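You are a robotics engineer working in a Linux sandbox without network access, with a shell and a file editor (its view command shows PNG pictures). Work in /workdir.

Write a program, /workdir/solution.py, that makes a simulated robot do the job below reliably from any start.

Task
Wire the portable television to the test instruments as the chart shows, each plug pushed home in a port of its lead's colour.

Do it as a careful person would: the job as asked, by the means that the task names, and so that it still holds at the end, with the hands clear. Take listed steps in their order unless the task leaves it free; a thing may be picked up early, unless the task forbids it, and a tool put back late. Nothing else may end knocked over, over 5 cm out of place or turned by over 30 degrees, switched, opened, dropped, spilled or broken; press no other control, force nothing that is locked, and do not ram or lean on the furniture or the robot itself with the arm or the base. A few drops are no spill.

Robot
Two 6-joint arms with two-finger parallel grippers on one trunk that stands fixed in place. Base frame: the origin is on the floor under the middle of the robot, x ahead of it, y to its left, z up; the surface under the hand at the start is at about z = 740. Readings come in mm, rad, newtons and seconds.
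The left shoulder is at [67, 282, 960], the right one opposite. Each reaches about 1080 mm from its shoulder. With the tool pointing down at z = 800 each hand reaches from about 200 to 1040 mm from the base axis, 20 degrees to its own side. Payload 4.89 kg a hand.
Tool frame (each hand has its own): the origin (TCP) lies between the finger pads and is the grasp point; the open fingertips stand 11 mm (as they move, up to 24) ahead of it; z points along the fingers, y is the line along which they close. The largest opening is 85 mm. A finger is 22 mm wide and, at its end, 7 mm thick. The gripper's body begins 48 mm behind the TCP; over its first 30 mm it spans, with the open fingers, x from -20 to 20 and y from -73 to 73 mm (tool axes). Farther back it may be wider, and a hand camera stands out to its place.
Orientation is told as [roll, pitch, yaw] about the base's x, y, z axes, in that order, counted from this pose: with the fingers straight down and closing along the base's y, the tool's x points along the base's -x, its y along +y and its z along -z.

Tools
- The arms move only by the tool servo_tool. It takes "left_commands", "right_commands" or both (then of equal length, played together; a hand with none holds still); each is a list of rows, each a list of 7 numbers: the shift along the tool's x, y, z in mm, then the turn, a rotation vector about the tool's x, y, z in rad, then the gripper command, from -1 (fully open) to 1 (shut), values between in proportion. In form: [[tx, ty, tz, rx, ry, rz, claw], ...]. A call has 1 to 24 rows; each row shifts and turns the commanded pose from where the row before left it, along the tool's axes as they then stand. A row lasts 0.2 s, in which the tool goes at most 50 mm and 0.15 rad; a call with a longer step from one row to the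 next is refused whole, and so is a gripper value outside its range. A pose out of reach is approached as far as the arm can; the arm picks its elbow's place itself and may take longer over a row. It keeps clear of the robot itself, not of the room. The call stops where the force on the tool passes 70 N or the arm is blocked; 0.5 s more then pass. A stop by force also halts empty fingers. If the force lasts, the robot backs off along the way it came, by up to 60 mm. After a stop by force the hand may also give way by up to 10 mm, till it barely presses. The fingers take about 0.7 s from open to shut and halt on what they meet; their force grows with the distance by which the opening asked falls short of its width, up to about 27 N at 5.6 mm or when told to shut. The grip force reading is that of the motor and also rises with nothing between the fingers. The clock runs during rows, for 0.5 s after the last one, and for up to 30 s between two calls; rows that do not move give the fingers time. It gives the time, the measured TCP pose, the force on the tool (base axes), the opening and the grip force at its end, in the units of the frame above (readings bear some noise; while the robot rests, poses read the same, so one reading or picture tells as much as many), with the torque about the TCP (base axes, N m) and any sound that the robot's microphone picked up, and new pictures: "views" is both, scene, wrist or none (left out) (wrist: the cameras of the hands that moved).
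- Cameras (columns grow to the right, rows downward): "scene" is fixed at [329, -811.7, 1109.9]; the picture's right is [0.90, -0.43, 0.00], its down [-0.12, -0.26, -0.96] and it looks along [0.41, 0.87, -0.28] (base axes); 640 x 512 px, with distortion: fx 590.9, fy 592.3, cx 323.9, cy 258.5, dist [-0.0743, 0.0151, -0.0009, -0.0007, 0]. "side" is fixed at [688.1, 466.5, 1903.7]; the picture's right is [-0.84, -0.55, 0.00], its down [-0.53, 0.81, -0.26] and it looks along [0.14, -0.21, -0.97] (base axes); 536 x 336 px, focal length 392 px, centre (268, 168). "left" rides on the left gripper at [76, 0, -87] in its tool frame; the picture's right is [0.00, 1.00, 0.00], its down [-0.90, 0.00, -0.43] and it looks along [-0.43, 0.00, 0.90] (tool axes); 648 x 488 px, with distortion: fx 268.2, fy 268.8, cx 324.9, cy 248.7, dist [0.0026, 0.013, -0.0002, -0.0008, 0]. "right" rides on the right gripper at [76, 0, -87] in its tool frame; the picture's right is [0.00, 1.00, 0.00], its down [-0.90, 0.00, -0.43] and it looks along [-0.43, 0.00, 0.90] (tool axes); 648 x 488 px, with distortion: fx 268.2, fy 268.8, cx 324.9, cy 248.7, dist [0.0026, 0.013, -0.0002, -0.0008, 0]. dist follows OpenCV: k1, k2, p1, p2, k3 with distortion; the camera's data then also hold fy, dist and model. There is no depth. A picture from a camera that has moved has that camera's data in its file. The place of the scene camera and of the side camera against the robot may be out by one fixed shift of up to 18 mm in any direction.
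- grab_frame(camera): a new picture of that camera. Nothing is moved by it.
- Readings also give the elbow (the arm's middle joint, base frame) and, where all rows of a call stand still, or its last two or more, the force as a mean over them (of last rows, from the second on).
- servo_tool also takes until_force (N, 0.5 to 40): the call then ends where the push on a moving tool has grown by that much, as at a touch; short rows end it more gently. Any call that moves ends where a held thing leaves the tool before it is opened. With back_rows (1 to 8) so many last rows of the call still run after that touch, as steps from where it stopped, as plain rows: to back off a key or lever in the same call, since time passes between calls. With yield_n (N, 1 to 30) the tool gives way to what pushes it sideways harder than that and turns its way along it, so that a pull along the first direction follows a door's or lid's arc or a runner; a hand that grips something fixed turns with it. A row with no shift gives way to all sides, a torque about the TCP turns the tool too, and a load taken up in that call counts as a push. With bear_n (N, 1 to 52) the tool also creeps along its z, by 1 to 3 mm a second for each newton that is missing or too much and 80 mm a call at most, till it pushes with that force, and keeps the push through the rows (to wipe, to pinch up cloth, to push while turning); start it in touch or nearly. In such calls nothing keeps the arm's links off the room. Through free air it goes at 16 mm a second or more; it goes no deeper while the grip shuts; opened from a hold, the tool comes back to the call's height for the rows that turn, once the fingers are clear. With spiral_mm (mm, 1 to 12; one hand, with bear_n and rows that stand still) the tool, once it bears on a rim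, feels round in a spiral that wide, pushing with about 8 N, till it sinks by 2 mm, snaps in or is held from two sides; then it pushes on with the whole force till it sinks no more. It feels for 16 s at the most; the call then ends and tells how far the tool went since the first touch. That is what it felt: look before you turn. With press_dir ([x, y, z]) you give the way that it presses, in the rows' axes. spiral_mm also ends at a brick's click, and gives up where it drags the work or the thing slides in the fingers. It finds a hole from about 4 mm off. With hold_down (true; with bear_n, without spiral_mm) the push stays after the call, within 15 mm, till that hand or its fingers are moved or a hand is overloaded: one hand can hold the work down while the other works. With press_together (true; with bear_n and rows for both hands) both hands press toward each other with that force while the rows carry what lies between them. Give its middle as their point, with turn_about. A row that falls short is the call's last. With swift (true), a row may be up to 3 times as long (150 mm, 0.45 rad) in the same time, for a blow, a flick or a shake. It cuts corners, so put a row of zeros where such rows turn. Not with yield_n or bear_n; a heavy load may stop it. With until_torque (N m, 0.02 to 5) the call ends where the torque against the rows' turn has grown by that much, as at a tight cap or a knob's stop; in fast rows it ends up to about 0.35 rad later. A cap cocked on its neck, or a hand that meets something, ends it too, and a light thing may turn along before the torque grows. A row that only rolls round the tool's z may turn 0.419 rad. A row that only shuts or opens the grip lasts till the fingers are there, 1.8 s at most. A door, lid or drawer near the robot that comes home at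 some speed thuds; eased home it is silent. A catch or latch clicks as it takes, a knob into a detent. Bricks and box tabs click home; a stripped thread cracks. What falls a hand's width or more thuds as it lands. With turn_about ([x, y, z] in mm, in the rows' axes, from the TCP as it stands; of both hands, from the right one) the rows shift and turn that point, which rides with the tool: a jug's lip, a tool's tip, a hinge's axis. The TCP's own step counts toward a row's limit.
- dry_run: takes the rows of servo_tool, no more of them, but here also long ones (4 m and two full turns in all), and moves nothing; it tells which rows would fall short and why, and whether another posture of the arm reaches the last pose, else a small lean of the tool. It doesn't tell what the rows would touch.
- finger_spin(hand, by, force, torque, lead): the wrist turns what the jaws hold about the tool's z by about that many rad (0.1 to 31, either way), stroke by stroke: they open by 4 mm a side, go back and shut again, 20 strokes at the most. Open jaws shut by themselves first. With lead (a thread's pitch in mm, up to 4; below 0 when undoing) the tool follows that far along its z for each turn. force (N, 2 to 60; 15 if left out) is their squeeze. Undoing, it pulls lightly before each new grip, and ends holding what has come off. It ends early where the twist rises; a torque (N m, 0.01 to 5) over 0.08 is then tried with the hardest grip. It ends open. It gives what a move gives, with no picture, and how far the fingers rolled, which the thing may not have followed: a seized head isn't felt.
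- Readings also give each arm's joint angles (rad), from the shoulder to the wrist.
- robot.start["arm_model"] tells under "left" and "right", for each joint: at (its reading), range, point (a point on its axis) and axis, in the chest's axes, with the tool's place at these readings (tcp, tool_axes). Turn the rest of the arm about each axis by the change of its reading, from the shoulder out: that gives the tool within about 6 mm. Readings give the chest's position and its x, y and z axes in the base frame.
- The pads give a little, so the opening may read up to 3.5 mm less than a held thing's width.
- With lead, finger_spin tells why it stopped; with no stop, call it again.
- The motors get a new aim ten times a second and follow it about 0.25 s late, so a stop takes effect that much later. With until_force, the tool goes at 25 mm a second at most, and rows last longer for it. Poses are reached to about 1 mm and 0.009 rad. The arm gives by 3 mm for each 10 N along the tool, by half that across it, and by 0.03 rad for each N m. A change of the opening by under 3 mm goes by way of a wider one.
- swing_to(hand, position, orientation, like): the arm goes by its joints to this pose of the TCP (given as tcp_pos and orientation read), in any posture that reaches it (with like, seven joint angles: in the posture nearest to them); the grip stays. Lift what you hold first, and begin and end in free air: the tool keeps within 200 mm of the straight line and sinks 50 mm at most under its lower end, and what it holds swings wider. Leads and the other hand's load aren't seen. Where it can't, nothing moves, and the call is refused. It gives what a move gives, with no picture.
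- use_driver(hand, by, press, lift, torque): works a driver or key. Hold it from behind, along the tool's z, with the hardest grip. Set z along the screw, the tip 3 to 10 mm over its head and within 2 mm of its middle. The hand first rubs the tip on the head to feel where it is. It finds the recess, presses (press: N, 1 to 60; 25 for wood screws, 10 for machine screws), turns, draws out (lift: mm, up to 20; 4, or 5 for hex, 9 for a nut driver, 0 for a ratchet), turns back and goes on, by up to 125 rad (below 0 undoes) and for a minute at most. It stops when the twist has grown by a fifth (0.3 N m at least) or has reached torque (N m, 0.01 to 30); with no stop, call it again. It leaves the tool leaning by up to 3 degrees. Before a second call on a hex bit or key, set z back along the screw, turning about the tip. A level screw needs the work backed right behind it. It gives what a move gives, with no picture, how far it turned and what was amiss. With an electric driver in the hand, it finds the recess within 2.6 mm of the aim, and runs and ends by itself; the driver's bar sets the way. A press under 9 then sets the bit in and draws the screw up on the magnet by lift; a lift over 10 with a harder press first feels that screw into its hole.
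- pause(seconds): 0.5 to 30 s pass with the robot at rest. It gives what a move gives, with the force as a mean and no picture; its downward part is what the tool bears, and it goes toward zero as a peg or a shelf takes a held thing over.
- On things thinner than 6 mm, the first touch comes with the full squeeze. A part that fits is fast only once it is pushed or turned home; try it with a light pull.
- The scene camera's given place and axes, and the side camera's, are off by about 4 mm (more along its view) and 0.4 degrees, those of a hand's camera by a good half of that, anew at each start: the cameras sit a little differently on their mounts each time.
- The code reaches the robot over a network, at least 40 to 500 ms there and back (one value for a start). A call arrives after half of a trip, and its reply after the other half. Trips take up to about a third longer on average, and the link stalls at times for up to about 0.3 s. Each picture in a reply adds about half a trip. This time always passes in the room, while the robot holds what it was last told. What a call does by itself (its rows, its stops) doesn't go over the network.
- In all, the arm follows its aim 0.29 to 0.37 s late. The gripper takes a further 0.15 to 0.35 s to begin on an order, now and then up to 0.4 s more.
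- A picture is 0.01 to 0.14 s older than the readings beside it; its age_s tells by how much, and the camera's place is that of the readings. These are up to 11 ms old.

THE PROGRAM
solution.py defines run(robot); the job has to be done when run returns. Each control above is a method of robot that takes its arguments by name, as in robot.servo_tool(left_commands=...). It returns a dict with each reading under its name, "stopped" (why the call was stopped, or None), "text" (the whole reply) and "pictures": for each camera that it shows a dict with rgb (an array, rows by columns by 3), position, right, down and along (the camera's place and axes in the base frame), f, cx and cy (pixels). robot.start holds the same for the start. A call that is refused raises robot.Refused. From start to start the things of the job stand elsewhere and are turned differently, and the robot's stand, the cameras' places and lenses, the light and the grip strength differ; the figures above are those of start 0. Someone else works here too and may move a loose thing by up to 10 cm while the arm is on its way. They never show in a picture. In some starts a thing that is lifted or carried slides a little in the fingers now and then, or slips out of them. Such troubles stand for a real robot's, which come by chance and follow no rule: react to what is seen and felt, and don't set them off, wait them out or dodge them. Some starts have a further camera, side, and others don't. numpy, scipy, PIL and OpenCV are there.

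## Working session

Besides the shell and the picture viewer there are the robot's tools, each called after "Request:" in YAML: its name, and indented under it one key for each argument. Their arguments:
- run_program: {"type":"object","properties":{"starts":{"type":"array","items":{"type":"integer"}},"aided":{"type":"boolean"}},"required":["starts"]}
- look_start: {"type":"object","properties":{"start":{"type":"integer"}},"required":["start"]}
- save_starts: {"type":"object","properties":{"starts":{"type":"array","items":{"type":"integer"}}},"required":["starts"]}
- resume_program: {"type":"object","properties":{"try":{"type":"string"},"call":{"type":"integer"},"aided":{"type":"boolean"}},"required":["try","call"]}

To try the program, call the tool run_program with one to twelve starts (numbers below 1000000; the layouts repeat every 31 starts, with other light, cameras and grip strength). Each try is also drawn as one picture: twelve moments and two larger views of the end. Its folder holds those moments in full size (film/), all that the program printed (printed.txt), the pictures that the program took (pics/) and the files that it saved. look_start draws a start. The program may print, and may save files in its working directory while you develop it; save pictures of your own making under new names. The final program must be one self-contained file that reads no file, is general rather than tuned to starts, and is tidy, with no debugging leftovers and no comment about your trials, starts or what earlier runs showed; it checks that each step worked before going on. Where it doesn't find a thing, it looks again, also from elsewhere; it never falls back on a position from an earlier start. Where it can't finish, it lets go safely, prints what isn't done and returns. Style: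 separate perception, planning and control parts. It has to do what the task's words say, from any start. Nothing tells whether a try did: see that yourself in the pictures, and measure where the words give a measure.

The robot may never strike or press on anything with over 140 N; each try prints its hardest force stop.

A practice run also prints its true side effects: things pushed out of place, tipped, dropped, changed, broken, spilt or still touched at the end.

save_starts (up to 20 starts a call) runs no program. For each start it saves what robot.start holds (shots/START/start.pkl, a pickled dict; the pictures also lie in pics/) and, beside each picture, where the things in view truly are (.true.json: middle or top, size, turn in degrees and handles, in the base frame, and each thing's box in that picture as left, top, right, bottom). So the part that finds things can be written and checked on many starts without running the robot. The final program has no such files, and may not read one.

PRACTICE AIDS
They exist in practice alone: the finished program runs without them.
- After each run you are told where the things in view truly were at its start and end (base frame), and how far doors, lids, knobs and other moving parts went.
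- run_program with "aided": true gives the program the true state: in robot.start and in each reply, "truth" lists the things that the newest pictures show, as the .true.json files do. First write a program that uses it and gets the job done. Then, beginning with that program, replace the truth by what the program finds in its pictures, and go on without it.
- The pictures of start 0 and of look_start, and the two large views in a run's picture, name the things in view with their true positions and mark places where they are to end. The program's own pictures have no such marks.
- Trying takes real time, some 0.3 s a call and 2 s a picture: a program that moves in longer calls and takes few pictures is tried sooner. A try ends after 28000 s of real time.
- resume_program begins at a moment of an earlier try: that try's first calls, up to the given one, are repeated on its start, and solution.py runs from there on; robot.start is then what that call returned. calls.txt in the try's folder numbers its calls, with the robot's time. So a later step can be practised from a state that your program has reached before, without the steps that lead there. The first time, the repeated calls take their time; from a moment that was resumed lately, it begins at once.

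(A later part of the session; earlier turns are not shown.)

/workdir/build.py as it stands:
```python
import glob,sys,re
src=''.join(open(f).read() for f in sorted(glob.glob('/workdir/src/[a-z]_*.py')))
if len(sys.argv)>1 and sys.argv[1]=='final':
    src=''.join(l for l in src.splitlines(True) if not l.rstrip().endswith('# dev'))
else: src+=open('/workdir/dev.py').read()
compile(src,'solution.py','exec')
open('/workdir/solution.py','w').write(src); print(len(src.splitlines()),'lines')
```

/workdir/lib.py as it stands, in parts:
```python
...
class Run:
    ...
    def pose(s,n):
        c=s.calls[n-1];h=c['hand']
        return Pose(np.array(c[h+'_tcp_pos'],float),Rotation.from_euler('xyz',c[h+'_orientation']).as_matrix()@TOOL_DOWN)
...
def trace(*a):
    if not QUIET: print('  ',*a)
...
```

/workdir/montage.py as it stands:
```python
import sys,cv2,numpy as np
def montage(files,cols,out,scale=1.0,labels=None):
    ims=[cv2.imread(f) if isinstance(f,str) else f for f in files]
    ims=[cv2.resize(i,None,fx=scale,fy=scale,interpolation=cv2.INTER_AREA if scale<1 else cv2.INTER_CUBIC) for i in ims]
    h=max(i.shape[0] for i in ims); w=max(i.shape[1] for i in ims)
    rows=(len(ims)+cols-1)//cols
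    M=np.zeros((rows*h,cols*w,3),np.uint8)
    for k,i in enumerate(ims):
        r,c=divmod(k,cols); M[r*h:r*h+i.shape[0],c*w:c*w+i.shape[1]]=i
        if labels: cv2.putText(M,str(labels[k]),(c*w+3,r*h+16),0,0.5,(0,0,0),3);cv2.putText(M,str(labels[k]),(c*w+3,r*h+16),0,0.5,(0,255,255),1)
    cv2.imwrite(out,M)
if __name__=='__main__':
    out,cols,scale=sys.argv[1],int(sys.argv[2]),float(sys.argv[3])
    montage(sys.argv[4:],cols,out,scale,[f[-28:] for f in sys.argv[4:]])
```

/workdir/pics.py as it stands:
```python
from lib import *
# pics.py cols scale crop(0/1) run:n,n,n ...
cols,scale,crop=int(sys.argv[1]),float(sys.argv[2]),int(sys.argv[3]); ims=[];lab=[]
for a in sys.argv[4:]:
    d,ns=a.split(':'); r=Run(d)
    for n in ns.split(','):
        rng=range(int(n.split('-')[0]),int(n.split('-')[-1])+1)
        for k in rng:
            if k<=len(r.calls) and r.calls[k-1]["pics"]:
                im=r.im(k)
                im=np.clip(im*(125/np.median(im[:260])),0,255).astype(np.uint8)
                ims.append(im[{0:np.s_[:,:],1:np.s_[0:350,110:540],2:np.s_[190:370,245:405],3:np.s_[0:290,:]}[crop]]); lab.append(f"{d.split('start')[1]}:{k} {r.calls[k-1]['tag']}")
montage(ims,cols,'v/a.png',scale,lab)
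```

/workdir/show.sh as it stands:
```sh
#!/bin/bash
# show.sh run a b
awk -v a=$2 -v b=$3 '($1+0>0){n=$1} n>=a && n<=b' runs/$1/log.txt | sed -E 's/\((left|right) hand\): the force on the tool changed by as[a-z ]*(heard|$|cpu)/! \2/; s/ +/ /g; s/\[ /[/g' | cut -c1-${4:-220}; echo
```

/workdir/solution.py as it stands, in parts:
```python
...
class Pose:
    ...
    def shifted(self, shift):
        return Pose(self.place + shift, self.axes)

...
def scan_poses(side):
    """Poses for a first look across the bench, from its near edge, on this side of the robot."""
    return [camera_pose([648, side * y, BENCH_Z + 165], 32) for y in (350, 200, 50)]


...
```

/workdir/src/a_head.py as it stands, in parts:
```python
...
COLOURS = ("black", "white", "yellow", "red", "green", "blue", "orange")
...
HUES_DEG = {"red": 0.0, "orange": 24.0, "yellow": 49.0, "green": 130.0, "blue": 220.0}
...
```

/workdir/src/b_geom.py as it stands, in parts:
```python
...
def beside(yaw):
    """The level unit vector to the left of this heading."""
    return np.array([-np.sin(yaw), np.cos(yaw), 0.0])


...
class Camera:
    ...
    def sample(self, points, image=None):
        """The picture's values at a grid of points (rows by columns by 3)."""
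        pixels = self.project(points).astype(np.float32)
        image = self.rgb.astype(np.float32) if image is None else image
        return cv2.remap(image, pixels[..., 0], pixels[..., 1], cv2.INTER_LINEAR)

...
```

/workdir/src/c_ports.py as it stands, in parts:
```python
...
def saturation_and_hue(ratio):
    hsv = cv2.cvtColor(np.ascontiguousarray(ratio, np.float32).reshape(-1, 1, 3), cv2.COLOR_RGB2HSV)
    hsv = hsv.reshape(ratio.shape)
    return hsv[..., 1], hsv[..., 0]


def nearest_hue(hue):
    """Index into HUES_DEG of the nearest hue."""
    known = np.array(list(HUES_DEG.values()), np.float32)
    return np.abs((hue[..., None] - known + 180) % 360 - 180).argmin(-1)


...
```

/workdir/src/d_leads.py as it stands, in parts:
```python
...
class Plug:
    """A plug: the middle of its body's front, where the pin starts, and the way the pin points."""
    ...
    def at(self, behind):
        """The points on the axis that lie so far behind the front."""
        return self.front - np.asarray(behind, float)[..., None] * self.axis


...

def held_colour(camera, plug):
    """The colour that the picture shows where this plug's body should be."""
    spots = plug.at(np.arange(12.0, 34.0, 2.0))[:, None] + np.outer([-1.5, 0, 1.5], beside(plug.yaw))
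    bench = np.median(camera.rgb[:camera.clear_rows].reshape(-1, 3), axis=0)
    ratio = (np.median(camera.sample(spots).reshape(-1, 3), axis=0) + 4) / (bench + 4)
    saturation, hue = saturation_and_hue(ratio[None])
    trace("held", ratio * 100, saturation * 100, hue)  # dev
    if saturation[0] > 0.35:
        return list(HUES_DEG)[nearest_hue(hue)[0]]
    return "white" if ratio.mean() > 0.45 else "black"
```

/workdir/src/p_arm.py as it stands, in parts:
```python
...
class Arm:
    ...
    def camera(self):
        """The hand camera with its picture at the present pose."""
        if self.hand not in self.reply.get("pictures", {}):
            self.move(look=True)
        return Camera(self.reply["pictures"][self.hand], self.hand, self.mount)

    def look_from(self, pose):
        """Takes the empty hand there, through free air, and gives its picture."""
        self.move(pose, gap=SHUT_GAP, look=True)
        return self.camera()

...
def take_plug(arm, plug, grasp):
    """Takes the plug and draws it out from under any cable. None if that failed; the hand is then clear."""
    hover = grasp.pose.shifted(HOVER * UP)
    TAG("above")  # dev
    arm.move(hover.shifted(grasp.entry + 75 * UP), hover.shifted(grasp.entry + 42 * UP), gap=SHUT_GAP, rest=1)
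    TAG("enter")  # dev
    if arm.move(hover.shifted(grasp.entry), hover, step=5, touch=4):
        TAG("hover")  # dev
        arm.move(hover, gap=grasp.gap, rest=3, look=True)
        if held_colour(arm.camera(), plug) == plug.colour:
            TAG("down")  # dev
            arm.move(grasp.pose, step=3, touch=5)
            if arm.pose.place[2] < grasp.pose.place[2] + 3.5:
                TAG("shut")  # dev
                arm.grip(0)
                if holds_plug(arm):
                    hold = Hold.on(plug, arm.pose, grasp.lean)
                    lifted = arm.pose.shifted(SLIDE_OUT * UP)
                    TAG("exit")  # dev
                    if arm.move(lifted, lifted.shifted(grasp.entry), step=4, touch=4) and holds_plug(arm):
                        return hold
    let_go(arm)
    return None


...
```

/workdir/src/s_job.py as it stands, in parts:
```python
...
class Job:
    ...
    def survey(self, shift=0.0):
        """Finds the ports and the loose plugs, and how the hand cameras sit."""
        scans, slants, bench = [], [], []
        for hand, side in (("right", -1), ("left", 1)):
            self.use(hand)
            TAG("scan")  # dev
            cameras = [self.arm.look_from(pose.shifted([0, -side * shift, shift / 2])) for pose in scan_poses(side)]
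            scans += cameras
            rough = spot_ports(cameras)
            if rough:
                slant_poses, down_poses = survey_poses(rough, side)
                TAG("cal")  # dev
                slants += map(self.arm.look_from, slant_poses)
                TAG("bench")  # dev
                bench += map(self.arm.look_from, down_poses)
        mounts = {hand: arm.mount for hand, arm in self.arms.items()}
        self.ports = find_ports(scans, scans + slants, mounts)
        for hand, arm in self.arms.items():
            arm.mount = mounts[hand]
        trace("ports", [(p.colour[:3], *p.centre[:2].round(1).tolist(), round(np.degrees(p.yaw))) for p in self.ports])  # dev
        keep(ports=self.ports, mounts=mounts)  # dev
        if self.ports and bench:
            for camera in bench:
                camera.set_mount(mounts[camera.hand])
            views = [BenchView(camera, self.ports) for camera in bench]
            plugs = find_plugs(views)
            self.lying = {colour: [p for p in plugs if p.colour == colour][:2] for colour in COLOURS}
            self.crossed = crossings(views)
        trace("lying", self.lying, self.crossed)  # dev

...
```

```bash
cd /workdir && ./show.sh 015_start74 92 108 170 | grep -v -E "^# (seen|held)"; grep -E "^# (ports|gap)" runs/015_start74/log.txt | cut -c1-420 | tr '\n' ';'; echo; ./show.sh 015_start65 44 76 170 | grep -v -E "^# (seen|held)"; ./show.sh 015_start65 163 200 170 | grep -v -E "^# (seen)"
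```

```text
92 enter l t292 [817. 171.5 782.7] [0 -11 -15] F [0.6 -0.2 0. ] o 0.0 
93 hover l t293 [816.1 172.2 781.7] [0 -11 -15] F [-0.1 0.3 -0.5] o 26.0 PIC 
94 down l t295 [816.5 172. 767.4] [0 -12 -15] F [-0.1 0.5 0.5] o 26.0 
95 shut l t297 [816.5 172. 767.6] [0 -12 -15] F [-0.4 -0.7 -0.8] o 12.9 
96 exit l t299 [820.3 165. 777.4] [0 -12 -15] F [-1.3 0.5 -0.7] o 12.9 
97 carry l t304 [805.8 103.2 825.7] [0 -20 -8] F [-1.2 -0.3 -0.2] o 12.9 
98 carry l t310 [827.3 21.2 825.3] [0 -20 1] F [0.3 0.1 -0.2] o 12.9 
99 aim 0 0 l t312 [831.6 19.9 797.7] [0 -20 1] F [-1.9 0.3 -0.1] o 12.9 
100 aim 0 0 l t313 [831.6 20. 797.7] [0 -20 1] F [0.1 -0.8 0.4] o 12.9 
101 aim 0 0 l t314 [834.3 20.6 796.1] [0 -20 1] F [0.9 0.5 0.2] o 12.9 
102 aimed l t315 [834.2 20.6 796.1] [0 -20 1] F [-0.8 0.2 0. ] o 12.9 PIC 
103 push l t318 [842.1 20.5 795.5] [0 -20 1] F [-2. 0.9 0. ] o 12.9 row 12 ! 
104 press l t322 [851.3 21. 794.8] [0 -19 1] F [-10.9 1.8 -1.3] o 12.9 heard: snap 
105 press l t323 [851.4 21.1 794.9] [0 -19 1] F [-1. -0.5 -2.5] o 12.9 row 2 ! 
# depth white 2.2 snap
106 let go l t325 [851.4 20.6 796.4] [0 -20 1] F [0. -0.2 -0.1] o 20.5 
107 let go l t329 [831.5 20.4 865.3] [0 -20 1] F [1.3 0.5 0.1] o 20.5 
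# order ['black', 'red', 'green', 'orange', 'blue']
108 empty? l t331 [831.5 20.3 865.2] [0 -20 1] F [-0.5 -0.6 -0.2] o 0.0 

# ports [('ora', 883.9, -440.3, 0), ('blu', 884.2, -370.5, 0), ('gre', 884.3, -320.6, 0), ('ora', 875.6, -173.6, 1), ('blu', 874.7, -134.6, 1), ('gre', 873.9, -95.7, 1), ('red', 873.1, -56.7, 1), ('yel', 872.2, -17.7, 1), ('whi', 871.3, 21.2, 1), ('bla', 870.5, 60.3, 1), ('red', 885.3, 166.4, 0), ('yel', 885.3, 211.4, 0), ('whi', 885.3, 256.3, 0), ('bla', 885.6, 337.5, 0)];# gap green -0.5 0.0 92 3;# gap green 0.0 -1.0 102 4;# gap blue -1.0 0.0 105 4;# gap blue 0.5 -1.0 107 4;# gap orange -1.0 0.0 96 3;# gap orange -0.5 -1.0 110 3;# gap black -2.0 0.0 102 5;# gap black -1.5 -1.0 94 4;# gap white -1.0 0.0 106 5;# gap white -1.5 -1.0 88 4;# gap yellow -1.0 0.0 104 5;# gap yellow -1.0 -1.0 96 4;# gap red -2.0 0.0 97 4;# gap red -1.5 -1.0 78 6;
44 above l t149 [756.4 122.7 824.6] [0 -20 -24] F [0.1 0.7 0.5] o 0.0 cpu1.1
45 enter l t152 [755.4 120.7 780.1] [0 -20 -24] F [-1.3 0.2 0.5] o 0.0 
46 hover l t153 [757.4 119.6 781.3] [0 -20 -24] F [0. -0.1 -0.1] o 26.0 PIC 
47 down l t155 [756.2 119.6 766.2] [0 -20 -24] F [-0.5 -0.4 0.3] o 26.0 
48 shut l t158 [756.2 119.6 766.5] [0 -20 -24] F [-0.3 -0.1 1.3] o 12.7 
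49 exit l t159 [756.1 119.3 777. ] [0 -20 -24] F [0. -0.1 -0.7] o 12.7 
50 carry l t165 [816.5 42.6 795.8] [0 -20 -2] F [0.2 0.5 0.2] o 12.7 
51 carry l t167 [837.2 39. 795. ] [0 -20 0] F [0.1 -0.3 -0.3] o 12.7 
52 aim 0 0 l t168 [840.5 38.9 796.1] [0 -20 0] F [-0.8 0.8 -0.8] o 12.7 
53 aim 0 0 l t169 [840.4 38.9 796. ] [0 -20 0] F [0.9 -0.3 -0.4] o 12.7 
54 aimed l t170 [840.4 38.9 796. ] [0 -20 0] F [-0.2 0.2 -0.5] o 12.7 PIC 
55 push l t173 [847.1 38.7 796.4] [0 -20 -1] F [-1.8 0.9 -0.7] o 12.7 row 11 ! 
# depth yellow -14.0 
56 back l t174 [841.4 38.9 797.5] [0 -20 -1] F [0.2 0.4 0.4] o 12.7 
57 aim 0 2.5 l t176 [841.3 38.7 798.3] [0 -20 0] F [0.2 0.1 0.3] o 12.7 
58 aim 0 2.5 l t177 [841.3 38.7 798.3] [0 -20 0] F [0.3 0. 0.5] o 12.7 
59 aimed l t178 [841.3 38.7 798.3] [0 -20 0] F [0.1 0.1 -0.6] o 12.7 PIC 
60 push l t181 [847.1 38.3 799.1] [0 -20 0] F [-1.1 0.3 0.1] o 12.7 row 10 ! 
# depth yellow -14.1 
61 back l t182 [842.4 38.8 799.3] [0 -20 0] F [-0.2 -1.2 -0.4] o 12.7 
62 aim 0 -2.5 l t183 [841.2 38.4 794.2] [0 -20 -1] F [-0.4 0.3 -0.5] o 12.7 
63 aim 0 -2.5 l t184 [841.3 38.5 794.2] [0 -20 -1] F [1.2 -0.4 -0.4] o 12.7 
64 aim 0 -2.5 l t186 [840.1 38.8 793.3] [0 -20 -1] F [0. -0.2 0.8] o 12.7 
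65 aimed l t187 [840.1 38.8 793.2] [0 -20 -1] F [-0.4 -0.6 0.9] o 12.7 PIC 
66 push l t191 [855.7 38.8 793.5] [0 -19 0] F [0.1 -0.6 -0.1] o 12.7 row 17 ! 
67 press l t194 [856.5 38.5 793.3] [0 -20 0] F [-0.2 -0.4 1.7] o 12.7 row 10 ! 
68 press l t196 [856.6 38.5 793.4] [0 -20 0] F [-0.2 0.8 2. ] o 12.7 row 9 ! 
# ROCK
69 rock -0.12 0 l t198 [854.3 38.9 790.8] [-1 -27 0] F [0. -2.9 2.6] o 12.7 
70 press l t201 [854.6 38.8 791. ] [-1 -26 0] F [-1.3 -2.4 2.8] o 12.7 row 9 ! 
# ROCK
71 rock 0.12 0 l t203 [858.6 38.7 796.7] [-1 -13 0] F [2.2 -4.8 1.7] o 12.7 
72 press l t207 [863.8 38.5 795.6] [0 -13 0] F [-0.7 -0.6 1. ] o 12.7 row 15 ! heard: snap 
73 press l t209 [863.8 38.6 795.6] [0 -13 0] F [0.1 -0.4 -0.3] o 12.7 row 7 ! 
# depth yellow -0.0 snap
74 let go l t211 [864. 39.7 794.5] [0 -13 0] F [-0.1 0. -0.1] o 20.4 
75 let go l t215 [847.6 39.6 865.6] [0 -13 0] F [0.3 0.1 0.2] o 20.4 
76 empty? l t217 [847.7 39.7 865.7] [0 -13 0] F [0.8 0.4 -0.4] o 0.0 

163 local white l t514 [748.2 224.8 882.1] [0 -22 0] F [-0.6 0.2 0.1] o 0.2 PIC 
164 local white l t519 [826.4 154.7 873. ] [0 -3 0] F [0.2 -0.5 -0.9] o 0.2 PIC 
# fit <whi 853.5 223.1 746.5 -6d s0.78> 277 free 278 rise 0.0 pitch -1
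# option <whi 853.5 223.1 746.5 -6d s0.78> [884.7 77.5 775.9] [23.] (26, array([0., 0., 0.]), 0)
165 above l t522 [828.8 223.1 822.8] [0 -20 -6] F [0.2 0. 0.6] o 0.2 
166 enter l t525 [830.6 226.6 782.7] [0 -20 -7] F [0.1 -1.1 0.1] o 0.2 
167 hover l t527 [830.1 225.6 781.9] [0 -20 -6] F [-0.3 0.8 -0.2] o 26.0 PIC 
# held [153.6 142.7 137.1] [10.7] [20.4]
168 down l t529 [830.1 224.9 767.8] [0 -20 -6] F [0.1 0.3 0.6] o 26.0 
169 shut l t531 [830.1 224.9 767.7] [0 -20 -6] F [-0.2 0.2 -0.6] o 12.7 
170 exit l t533 [830.6 225.8 777.6] [0 -20 -6] F [0.2 -1.1 -0.8] o 12.7 
171 carry l t536 [822.6 225.2 822.8] [0 -20 -7] F [0.1 -0.4 -0.5] o 0.0 row 12 (left hand): the held thing left the tool; the comma 
172 let go l t538 [822.6 225.2 822.9] [0 -20 -7] F [0.2 -0.1 1. ] o 20.8 
173 let go l t541 [801.5 225.1 864.8] [0 -20 -7] F [0. 0.6 -0.6] o 20.8 
# FAILED white
174 empty? l t543 [801.5 225.1 864.7] [0 -20 -7] F [-0.6 0.2 0.2] o 0.0 
175 inspect l t550 [830.7 372.8 873.9] [0 -3 0] F [0.5 -0.4 0.9] o 0.0 PIC 
176 inspect l t556 [828.9 256. 870.9] [0 -3 0] F [-0.3 0.3 -0.2] o 0.0 PIC 
177 inspect l t562 [830.4 142.8 873.5] [0 -3 0] F [-0.6 0.2 0. ] o 0.0 PIC 
178 inspect l t568 [831.2 27.3 870. ] [0 -3 0] F [-0.4 0.7 0.1] o 0.0 PIC 
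# gap white -8.0 4.0 -73 2
# gap white 1.0 -1.0 122 2
179 port l t572 [821.2 78.3 876.4] [0 -30 0] F [0.2 0. 0.2] o 0.0 PIC 
# shift white [-0.3 -0.2 0. ]
180 local white l t576 [825.3 158.1 870.3] [0 -3 0] F [-0.1 -0.3 -0.4] o 0.0 PIC 
181 local white l t582 [747.9 228. 887.1] [0 -22 0] F [0.9 0.3 -0.1] o 0.0 PIC 
182 local white l t587 [826.9 300.2 871. ] [0 -3 0] F [-0.4 -0.3 0. ] o 0.0 PIC 
# fit <whi 857.7 217.6 746.5 -13d s0.79> 285 free 287 rise 0.0 pitch -3
# option <whi 857.7 217.6 746.5 -13d s0.79> [884.7 77.5 775.9] [22.] (26, array([0., 0., 0.]), 0)
183 above l t590 [834.6 224.1 823.1] [0 -20 -13] F [0. 0. 0.] o 0.0 
184 enter l t593 [835. 223.2 781.5] [0 -20 -13] F [-1.4 0.5 -0.1] o 0.0 
185 hover l t595 [834.6 222.4 781.7] [0 -20 -13] F [-0.2 -0.1 0.9] o 25.9 PIC 
# held [158.4 138.1 90.5] [42.9] [42.]
186 let go l t596 [834.6 222.4 781.7] [0 -20 -13] F [0.6 0. 0.5] o 25.9 
187 let go l t601 [815.4 224.9 864. ] [0 -20 -13] F [0.5 -0.5 0.2] o 25.9 
# MISSED white
188 empty? l t603 [815.4 224.9 864. ] [0 -20 -13] F [-0.7 -0.3 -0.1] o 0.1 
189 local white l t607 [824.3 290.8 872.4] [0 -3 0] F [-0.5 -1. 0.3] o 0.1 PIC 
190 local white l t612 [749.6 222.4 883.7] [0 -22 0] F [0.2 -0.2 0.9] o 0.1 PIC 
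191 local white l t617 [823.3 152.1 871.1] [0 -3 0] F [1. 0.5 -0.8] o 0.1 PIC 
# fit <whi 857.5 217.3 746.5 -14d s0.80> 294 free 296 rise 0.5 pitch 0
# option <whi 857.5 217.3 746.5 -14d s0.80> [884.7 77.5 775.9] [22.] (26, array([0., 0., 0.]), 0)
192 above l t620 [835. 222.5 825.5] [0 -20 -14] F [0.4 -0.3 -0.1] o 0.1 
193 enter l t623 [836.3 222.4 780.3] [0 -20 -14] F [1.2 -0.1 -0.2] o 0.1 
194 hover l t625 [835.6 222.8 781.4] [0 -20 -14] F [0. -0.3 -0.2] o 26.0 PIC 
# held [148.2 133.2 96.3] [35.] [42.6]
195 down l t627 [834.8 222.8 766.7] [0 -20 -14] F [-0.3 -0.4 -0.4] o 26.0 
196 shut l t629 [835.1 222.6 767.4] [0 -20 -14] F [0.6 -0.5 0.1] o 12.6 
197 exit l t631 [834.1 223. 776.2] [0 -20 -14] F [0. 0. 0.1] o 12.6 
198 carry l t636 [819.8 169.8 836.4] [0 -20 -9] F [-0.3 -0.1 -0.2] o 12.6 
199 carry l t642 [839.7 78.6 836.5] [0 -20 -1] F [0.3 0. -0.2] o 12.6 
200 aim 0 0 l t645 [846. 77.9 797.7] [0 -20 0] F [0.1 0.1 0. ] o 12.6 
```

```bash
cd /workdir && python3 pics.py 3 1.1 1 015_start65:167,185,194
```

```text
(no output)
```

View /workdir/v/a.png

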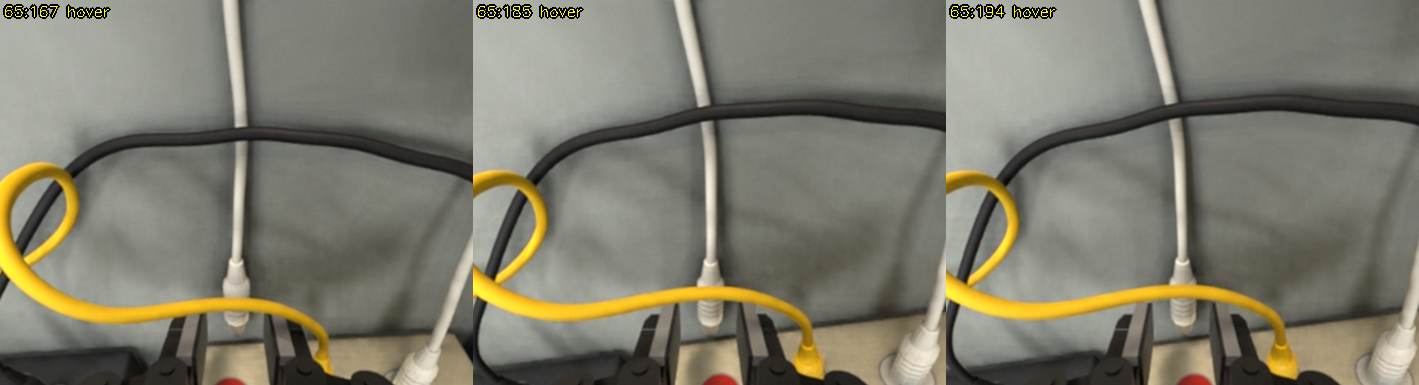

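```bash
cd /workdir && python3 - <<'E'
p='src/d_leads.py'; s=open(p).read()
a=s.index("def held_colour(")
s=s[:a]+'''def colour_share(camera, plug):
    """The share of this plug's body that shows its colour in the picture; cables may hide the rest."""
    spots = plug.at(np.arange(4.0, 37.0, 1.5))[:, None] + np.outer([-1.5, 0, 1.5], beside(plug.yaw))
    bench = np.median(camera.rgb[:camera.clear_rows].reshape(-1, 3), axis=0)
    ratio = (camera.sample(spots).reshape(-1, 3) + 4) / (bench + 4)
    saturation, hue = saturation_and_hue(ratio)
    colours = np.where(saturation > 0.35, np.array(list(HUES_DEG))[nearest_hue(hue)],
                       np.where(ratio.mean(1) > 0.45, "white", "black"))
    trace("held", round(np.mean(colours == plug.colour), 2))  # dev
    return np.mean(colours == plug.colour)
'''
open(p,'w').write(s)
p='src/p_arm.py'; s=open(p).read()
old="if held_colour(arm.camera(), plug) == plug.colour:"
assert old in s
s=s.replace(old,"if colour_share(arm.camera(), plug) > 0.3:"); open(p,'w').write(s)
E
cat > t16.py <<'E'
from lib import *
import lib,re
lib.QUIET=True
names={c[:3]:c for c in COLOURS}; res=[]
for d in sorted(glob.glob('runs/01[245]_*')):
    r=Run(d); opts=[]
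    for l in open(d+'/log.txt'):
        m=re.match(r'# (option|stage) <(\w+) (\S+) (\S+) (\S+) (\S+)d',l)
        if m: opts.append(Plug(names[m[2]],np.array([float(m[k]) for k in (3,4,5)]),np.radians(float(m[6]))))
        w=l.split()
        if len(w)>1 and w[1]=='hover' and 'PIC' in l:
            n=int(w[0]); pose=r.pose(n)
            p=min(opts[-2:][::-1],key=lambda p:round(np.linalg.norm((p.at(23)-pose.place)[:2])/8))
            cam=r.cam(n)
            other=max(colour_share(cam,Plug(c,p.front,p.yaw)) for c in COLOURS if c!=p.colour)
            res.append((round(colour_share(cam,p),2),round(other,2),p.colour,d[5:],n))
res.sort(); print(len(res)); print(*res[:14],sep='\n')
print('worst other',sorted(res,key=lambda x:-x[1])[:8])
for c in COLOURS: print(c,np.percentile([x[0] for x in res if x[2]==c],[0,5,50]))
E
python3 t16.py
```

```text
559
(np.float64(0.3), np.float64(0.35), 'blue', '012_start37', 353)
(np.float64(0.58), np.float64(0.33), 'blue', '012_start37', 296)
(np.float64(0.64), np.float64(0.32), 'white', '015_start65', 167)
(np.float64(0.68), np.float64(0.32), 'white', '015_start65', 185)
(np.float64(0.68), np.float64(0.32), 'white', '015_start65', 194)
(np.float64(0.73), np.float64(0.27), 'white', '012_start12', 94)
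(np.float64(0.73), np.float64(0.27), 'white', '012_start3', 91)
(np.float64(0.73), np.float64(0.27), 'white', '014_start35', 227)
(np.float64(0.8), np.float64(0.2), 'green', '015_start77', 299)
(np.float64(0.86), np.float64(0.14), 'blue', '014_start36', 346)
(np.float64(0.86), np.float64(0.14), 'green', '012_start15', 299)
(np.float64(0.89), np.float64(0.11), 'green', '015_start63', 315)
(np.float64(0.91), np.float64(0.09), 'black', '014_start31', 236)
(np.float64(0.91), np.float64(0.09), 'white', '015_start74', 93)
worst other [(np.float64(0.3), np.float64(0.35), 'blue', '012_start37', 353), (np.float64(0.58), np.float64(0.33), 'blue', '012_start37', 296), (np.float64(0.64), np.float64(0.32), 'white', '015_start65', 167), (np.float64(0.68), np.float64(0.32), 'white', '015_start65', 185), (np.float64(0.68), np.float64(0.32), 'white', '015_start65', 194), (np.float64(0.73), np.float64(0.27), 'white', '012_start12', 94), (np.float64(0.73), np.float64(0.27), 'white', '012_start3', 91), (np.float64(0.73), np.float64(0.27), 'white', '014_start35', 227)]
black [0.91 0.97 1.  ]
white [0.64 0.73 1.  ]
yellow [0.97 1.   1.  ]
red [1. 1. 1.]
green [0.8  0.98 1.  ]
blue [0.3 1.  1. ]
orange [1. 1. 1.]
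```

```bash
cd /workdir && sed -i 's/colour_share(arm.camera(), plug) > 0.3:/colour_share(arm.camera(), plug) > 0.4:/' src/p_arm.py && python3 - <<'E'
def sub(p,pairs):
    s=open(p).read()
    for a,b in pairs:
        assert s.count(a)==1,(p,a,s.count(a)); s=s.replace(a,b)
    open(p,'w').write(s)
sub('src/s_job.py',[
("            cameras = [self.arm.look_from(pose.shifted([0, -side * shift, shift / 2])) for pose in scan_poses(side)]\n",
 "            poses = [pose.shifted([0, -side * shift, shift / 2]) for pose in scan_poses(side)]\n            cameras = [self.arm.look_from(pose) for pose in poses]\n"),
])
E
python3 build.py final && python3 lint.py && grep -n -i -E "start [0-9]|trial|earlier run|debug|truth|aided|TODO" solution.py; cp solution.py keep_final1.py; sed -n '/^def take_plug/,/^def push_again/p' solution.py; tail -32 solution.py; md5sum solution.py
```

```text
1790 lines
nodoc __init__
nodoc unpack
nodoc __init__
nodoc __init__
nodoc trouble
nodoc entry_cost
nodoc _read
nodoc __init__
long []
[]
def take_plug(arm, plug, grasp):
    """Takes the plug and draws it out from under any cable. None if that failed; the hand is then clear."""
    hover = grasp.pose.shifted(HOVER * UP)
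    arm.move(hover.shifted(grasp.entry + 75 * UP), hover.shifted(grasp.entry + 42 * UP), gap=SHUT_GAP, rest=1)
    if arm.move(hover.shifted(grasp.entry), hover, step=5, touch=4):
        arm.move(hover, gap=grasp.gap, rest=3, look=True)
        if colour_share(arm.camera(), plug) > 0.4:
            arm.move(grasp.pose, step=3, touch=5)
            if arm.pose.place[2] < grasp.pose.place[2] + 3.5:
                arm.grip(0)
                if holds_plug(arm):
                    hold = Hold.on(plug, arm.pose, grasp.lean)
                    lifted = arm.pose.shifted(SLIDE_OUT * UP)
                    if arm.move(lifted, lifted.shifted(grasp.entry), step=4, touch=4) and holds_plug(arm):
                        return hold
    let_go(arm)
    return None


def lay_down(arm, hold, spot):
    """Lowers the plug on to the bench at this spot, and lets go."""
    if holds_plug(arm):
        arm.move(hold.pose_for(spot.front + 0.5 * UP, spot.yaw), step=4, touch=4)
    let_go(arm)


# Offsets, aside and up, at which the pin tries for the hole; turns, in pitch and yaw, that free a jam.
POKES = ((0, 0), (0, 2.5), (0, -2.5), (2.5, 0), (-2.5, 0), (0, 5), (0, -5))
ROCKS = ((-0.12, 0), (0.12, 0), (0, -0.09), (0, 0.09))


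def press(arm, way, force, distance=12.0):
    """Pushes on along this way till it meets that force. Tells how far the hand went."""
    start, missing = arm.pose, force + min(arm.force @ way, 0)
    if missing > 2:
        arm.move(start.shifted(distance * way), step=0.8, touch=missing)
    return (arm.pose.place - start.place) @ way


def plug_depth(arm, hold, port):
    """How far past home the held plug is; below zero, it stands out."""
    return (arm.pose.to_base(hold.front) - port.centre) @ heading(port.yaw)


def is_jammed(arm, hold, port):
    """Whether the plug has stopped with its pin well in, but short of home."""
    return -7 < plug_depth(arm, hold, port) < -2.5


def seat(arm, hold, port, snaps):
    """Presses a plug whose pin is in the hole till it goes no deeper, and rocks it while it jams.

    snaps is the count of snaps heard before the plug met the port.
    """
    way, straight = heading(port.yaw), arm.pose
    for pitch, yaw in ((0, 0), *ROCKS):
        if pitch or yaw:
            arm.move(straight.turned(pitch * beside(port.yaw) + yaw * UP, port.centre), step=1, touch=8)
        for _ in range(3):
            force = 13 if arm.heard["snap"] > snaps else 17
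            if press(arm, way, force) < 0.6 or plug_depth(arm, hold, port) > 3:
                break
        if arm.heard["snap"] > snaps or not is_jammed(arm, hold, port):
            return


def push_home(arm, hold, port):
    """Pushes the plug into the port, feeling about for the hole if need be. Tells if it is fast."""
    pin, way = PIN_LENGTH[hold.colour], heading(port.yaw)
    for aside, above in POKES:
        aim = hold.pose_for(port.centre - (pin + 7) * way + aside * beside(port.yaw) + above * UP, port.yaw)
        if not (arm.move(aim, step=4, touch=7) and holds_plug(arm)):
            return False
        arm.settle(aim)
        snaps = arm.heard["snap"]
        arm.move(aim.shifted((pin + 18) * way), step=1.3, touch=13)
        if 1.5 - pin < plug_depth(arm, hold, port) < 6:
            seat(arm, hold, port, snaps)
        depth, jammed = plug_depth(arm, hold, port), is_jammed(arm, hold, port)
        if arm.heard["snap"] > snaps:
            return True
        if abs(depth) < 2.5 and not arm.move(arm.pose.shifted(-3 * way), step=0.3, touch=3):
            return True
        arm.move(arm.pose.shifted(-max(plug_depth(arm, hold, port) + pin + 7, 3) * way), step=4)
        if jammed or not -pin - 7 < depth < 6:
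            return False
    return False


def push_again(arm, port, gap):
            if len(self.arcs()) == len(COLOURS):
                break
        for _ in range(ROUNDS):
            self.wire_all()
            self.make_sure()
            if not set(self.undone()) & set(self.arcs()):
                return
            self.bad_pinches.clear()

    def withdraw(self):
        """Sets down whatever the working hand still holds, and takes that hand out of the way."""
        if self.arm is None:
            return
        if holds_plug(self.arm):
            self.arm.move(Pose(np.r_[self.arm.pose.place[:2], BENCH_Z + 27], self.arm.pose.axes), step=4, touch=4)
            let_go(self.arm)
        self.free_fingers()
        self.arm.park()


def run(robot):
    """Does the job, takes the hands clear, and tells what isn't done."""
    job = Job(robot)
    try:
        job.work()
    except Exception as trouble:
        print("The work was broken off:", repr(trouble))
    job.withdraw()
    if job.undone():
        print("Not done: these leads are not home at both ends:", ", ".join(job.undone()))
    else:
        print("All leads are plugged in and were seen to be home.")
42b249a3eb7668c57eeb634d8dd036bd  solution.py
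```

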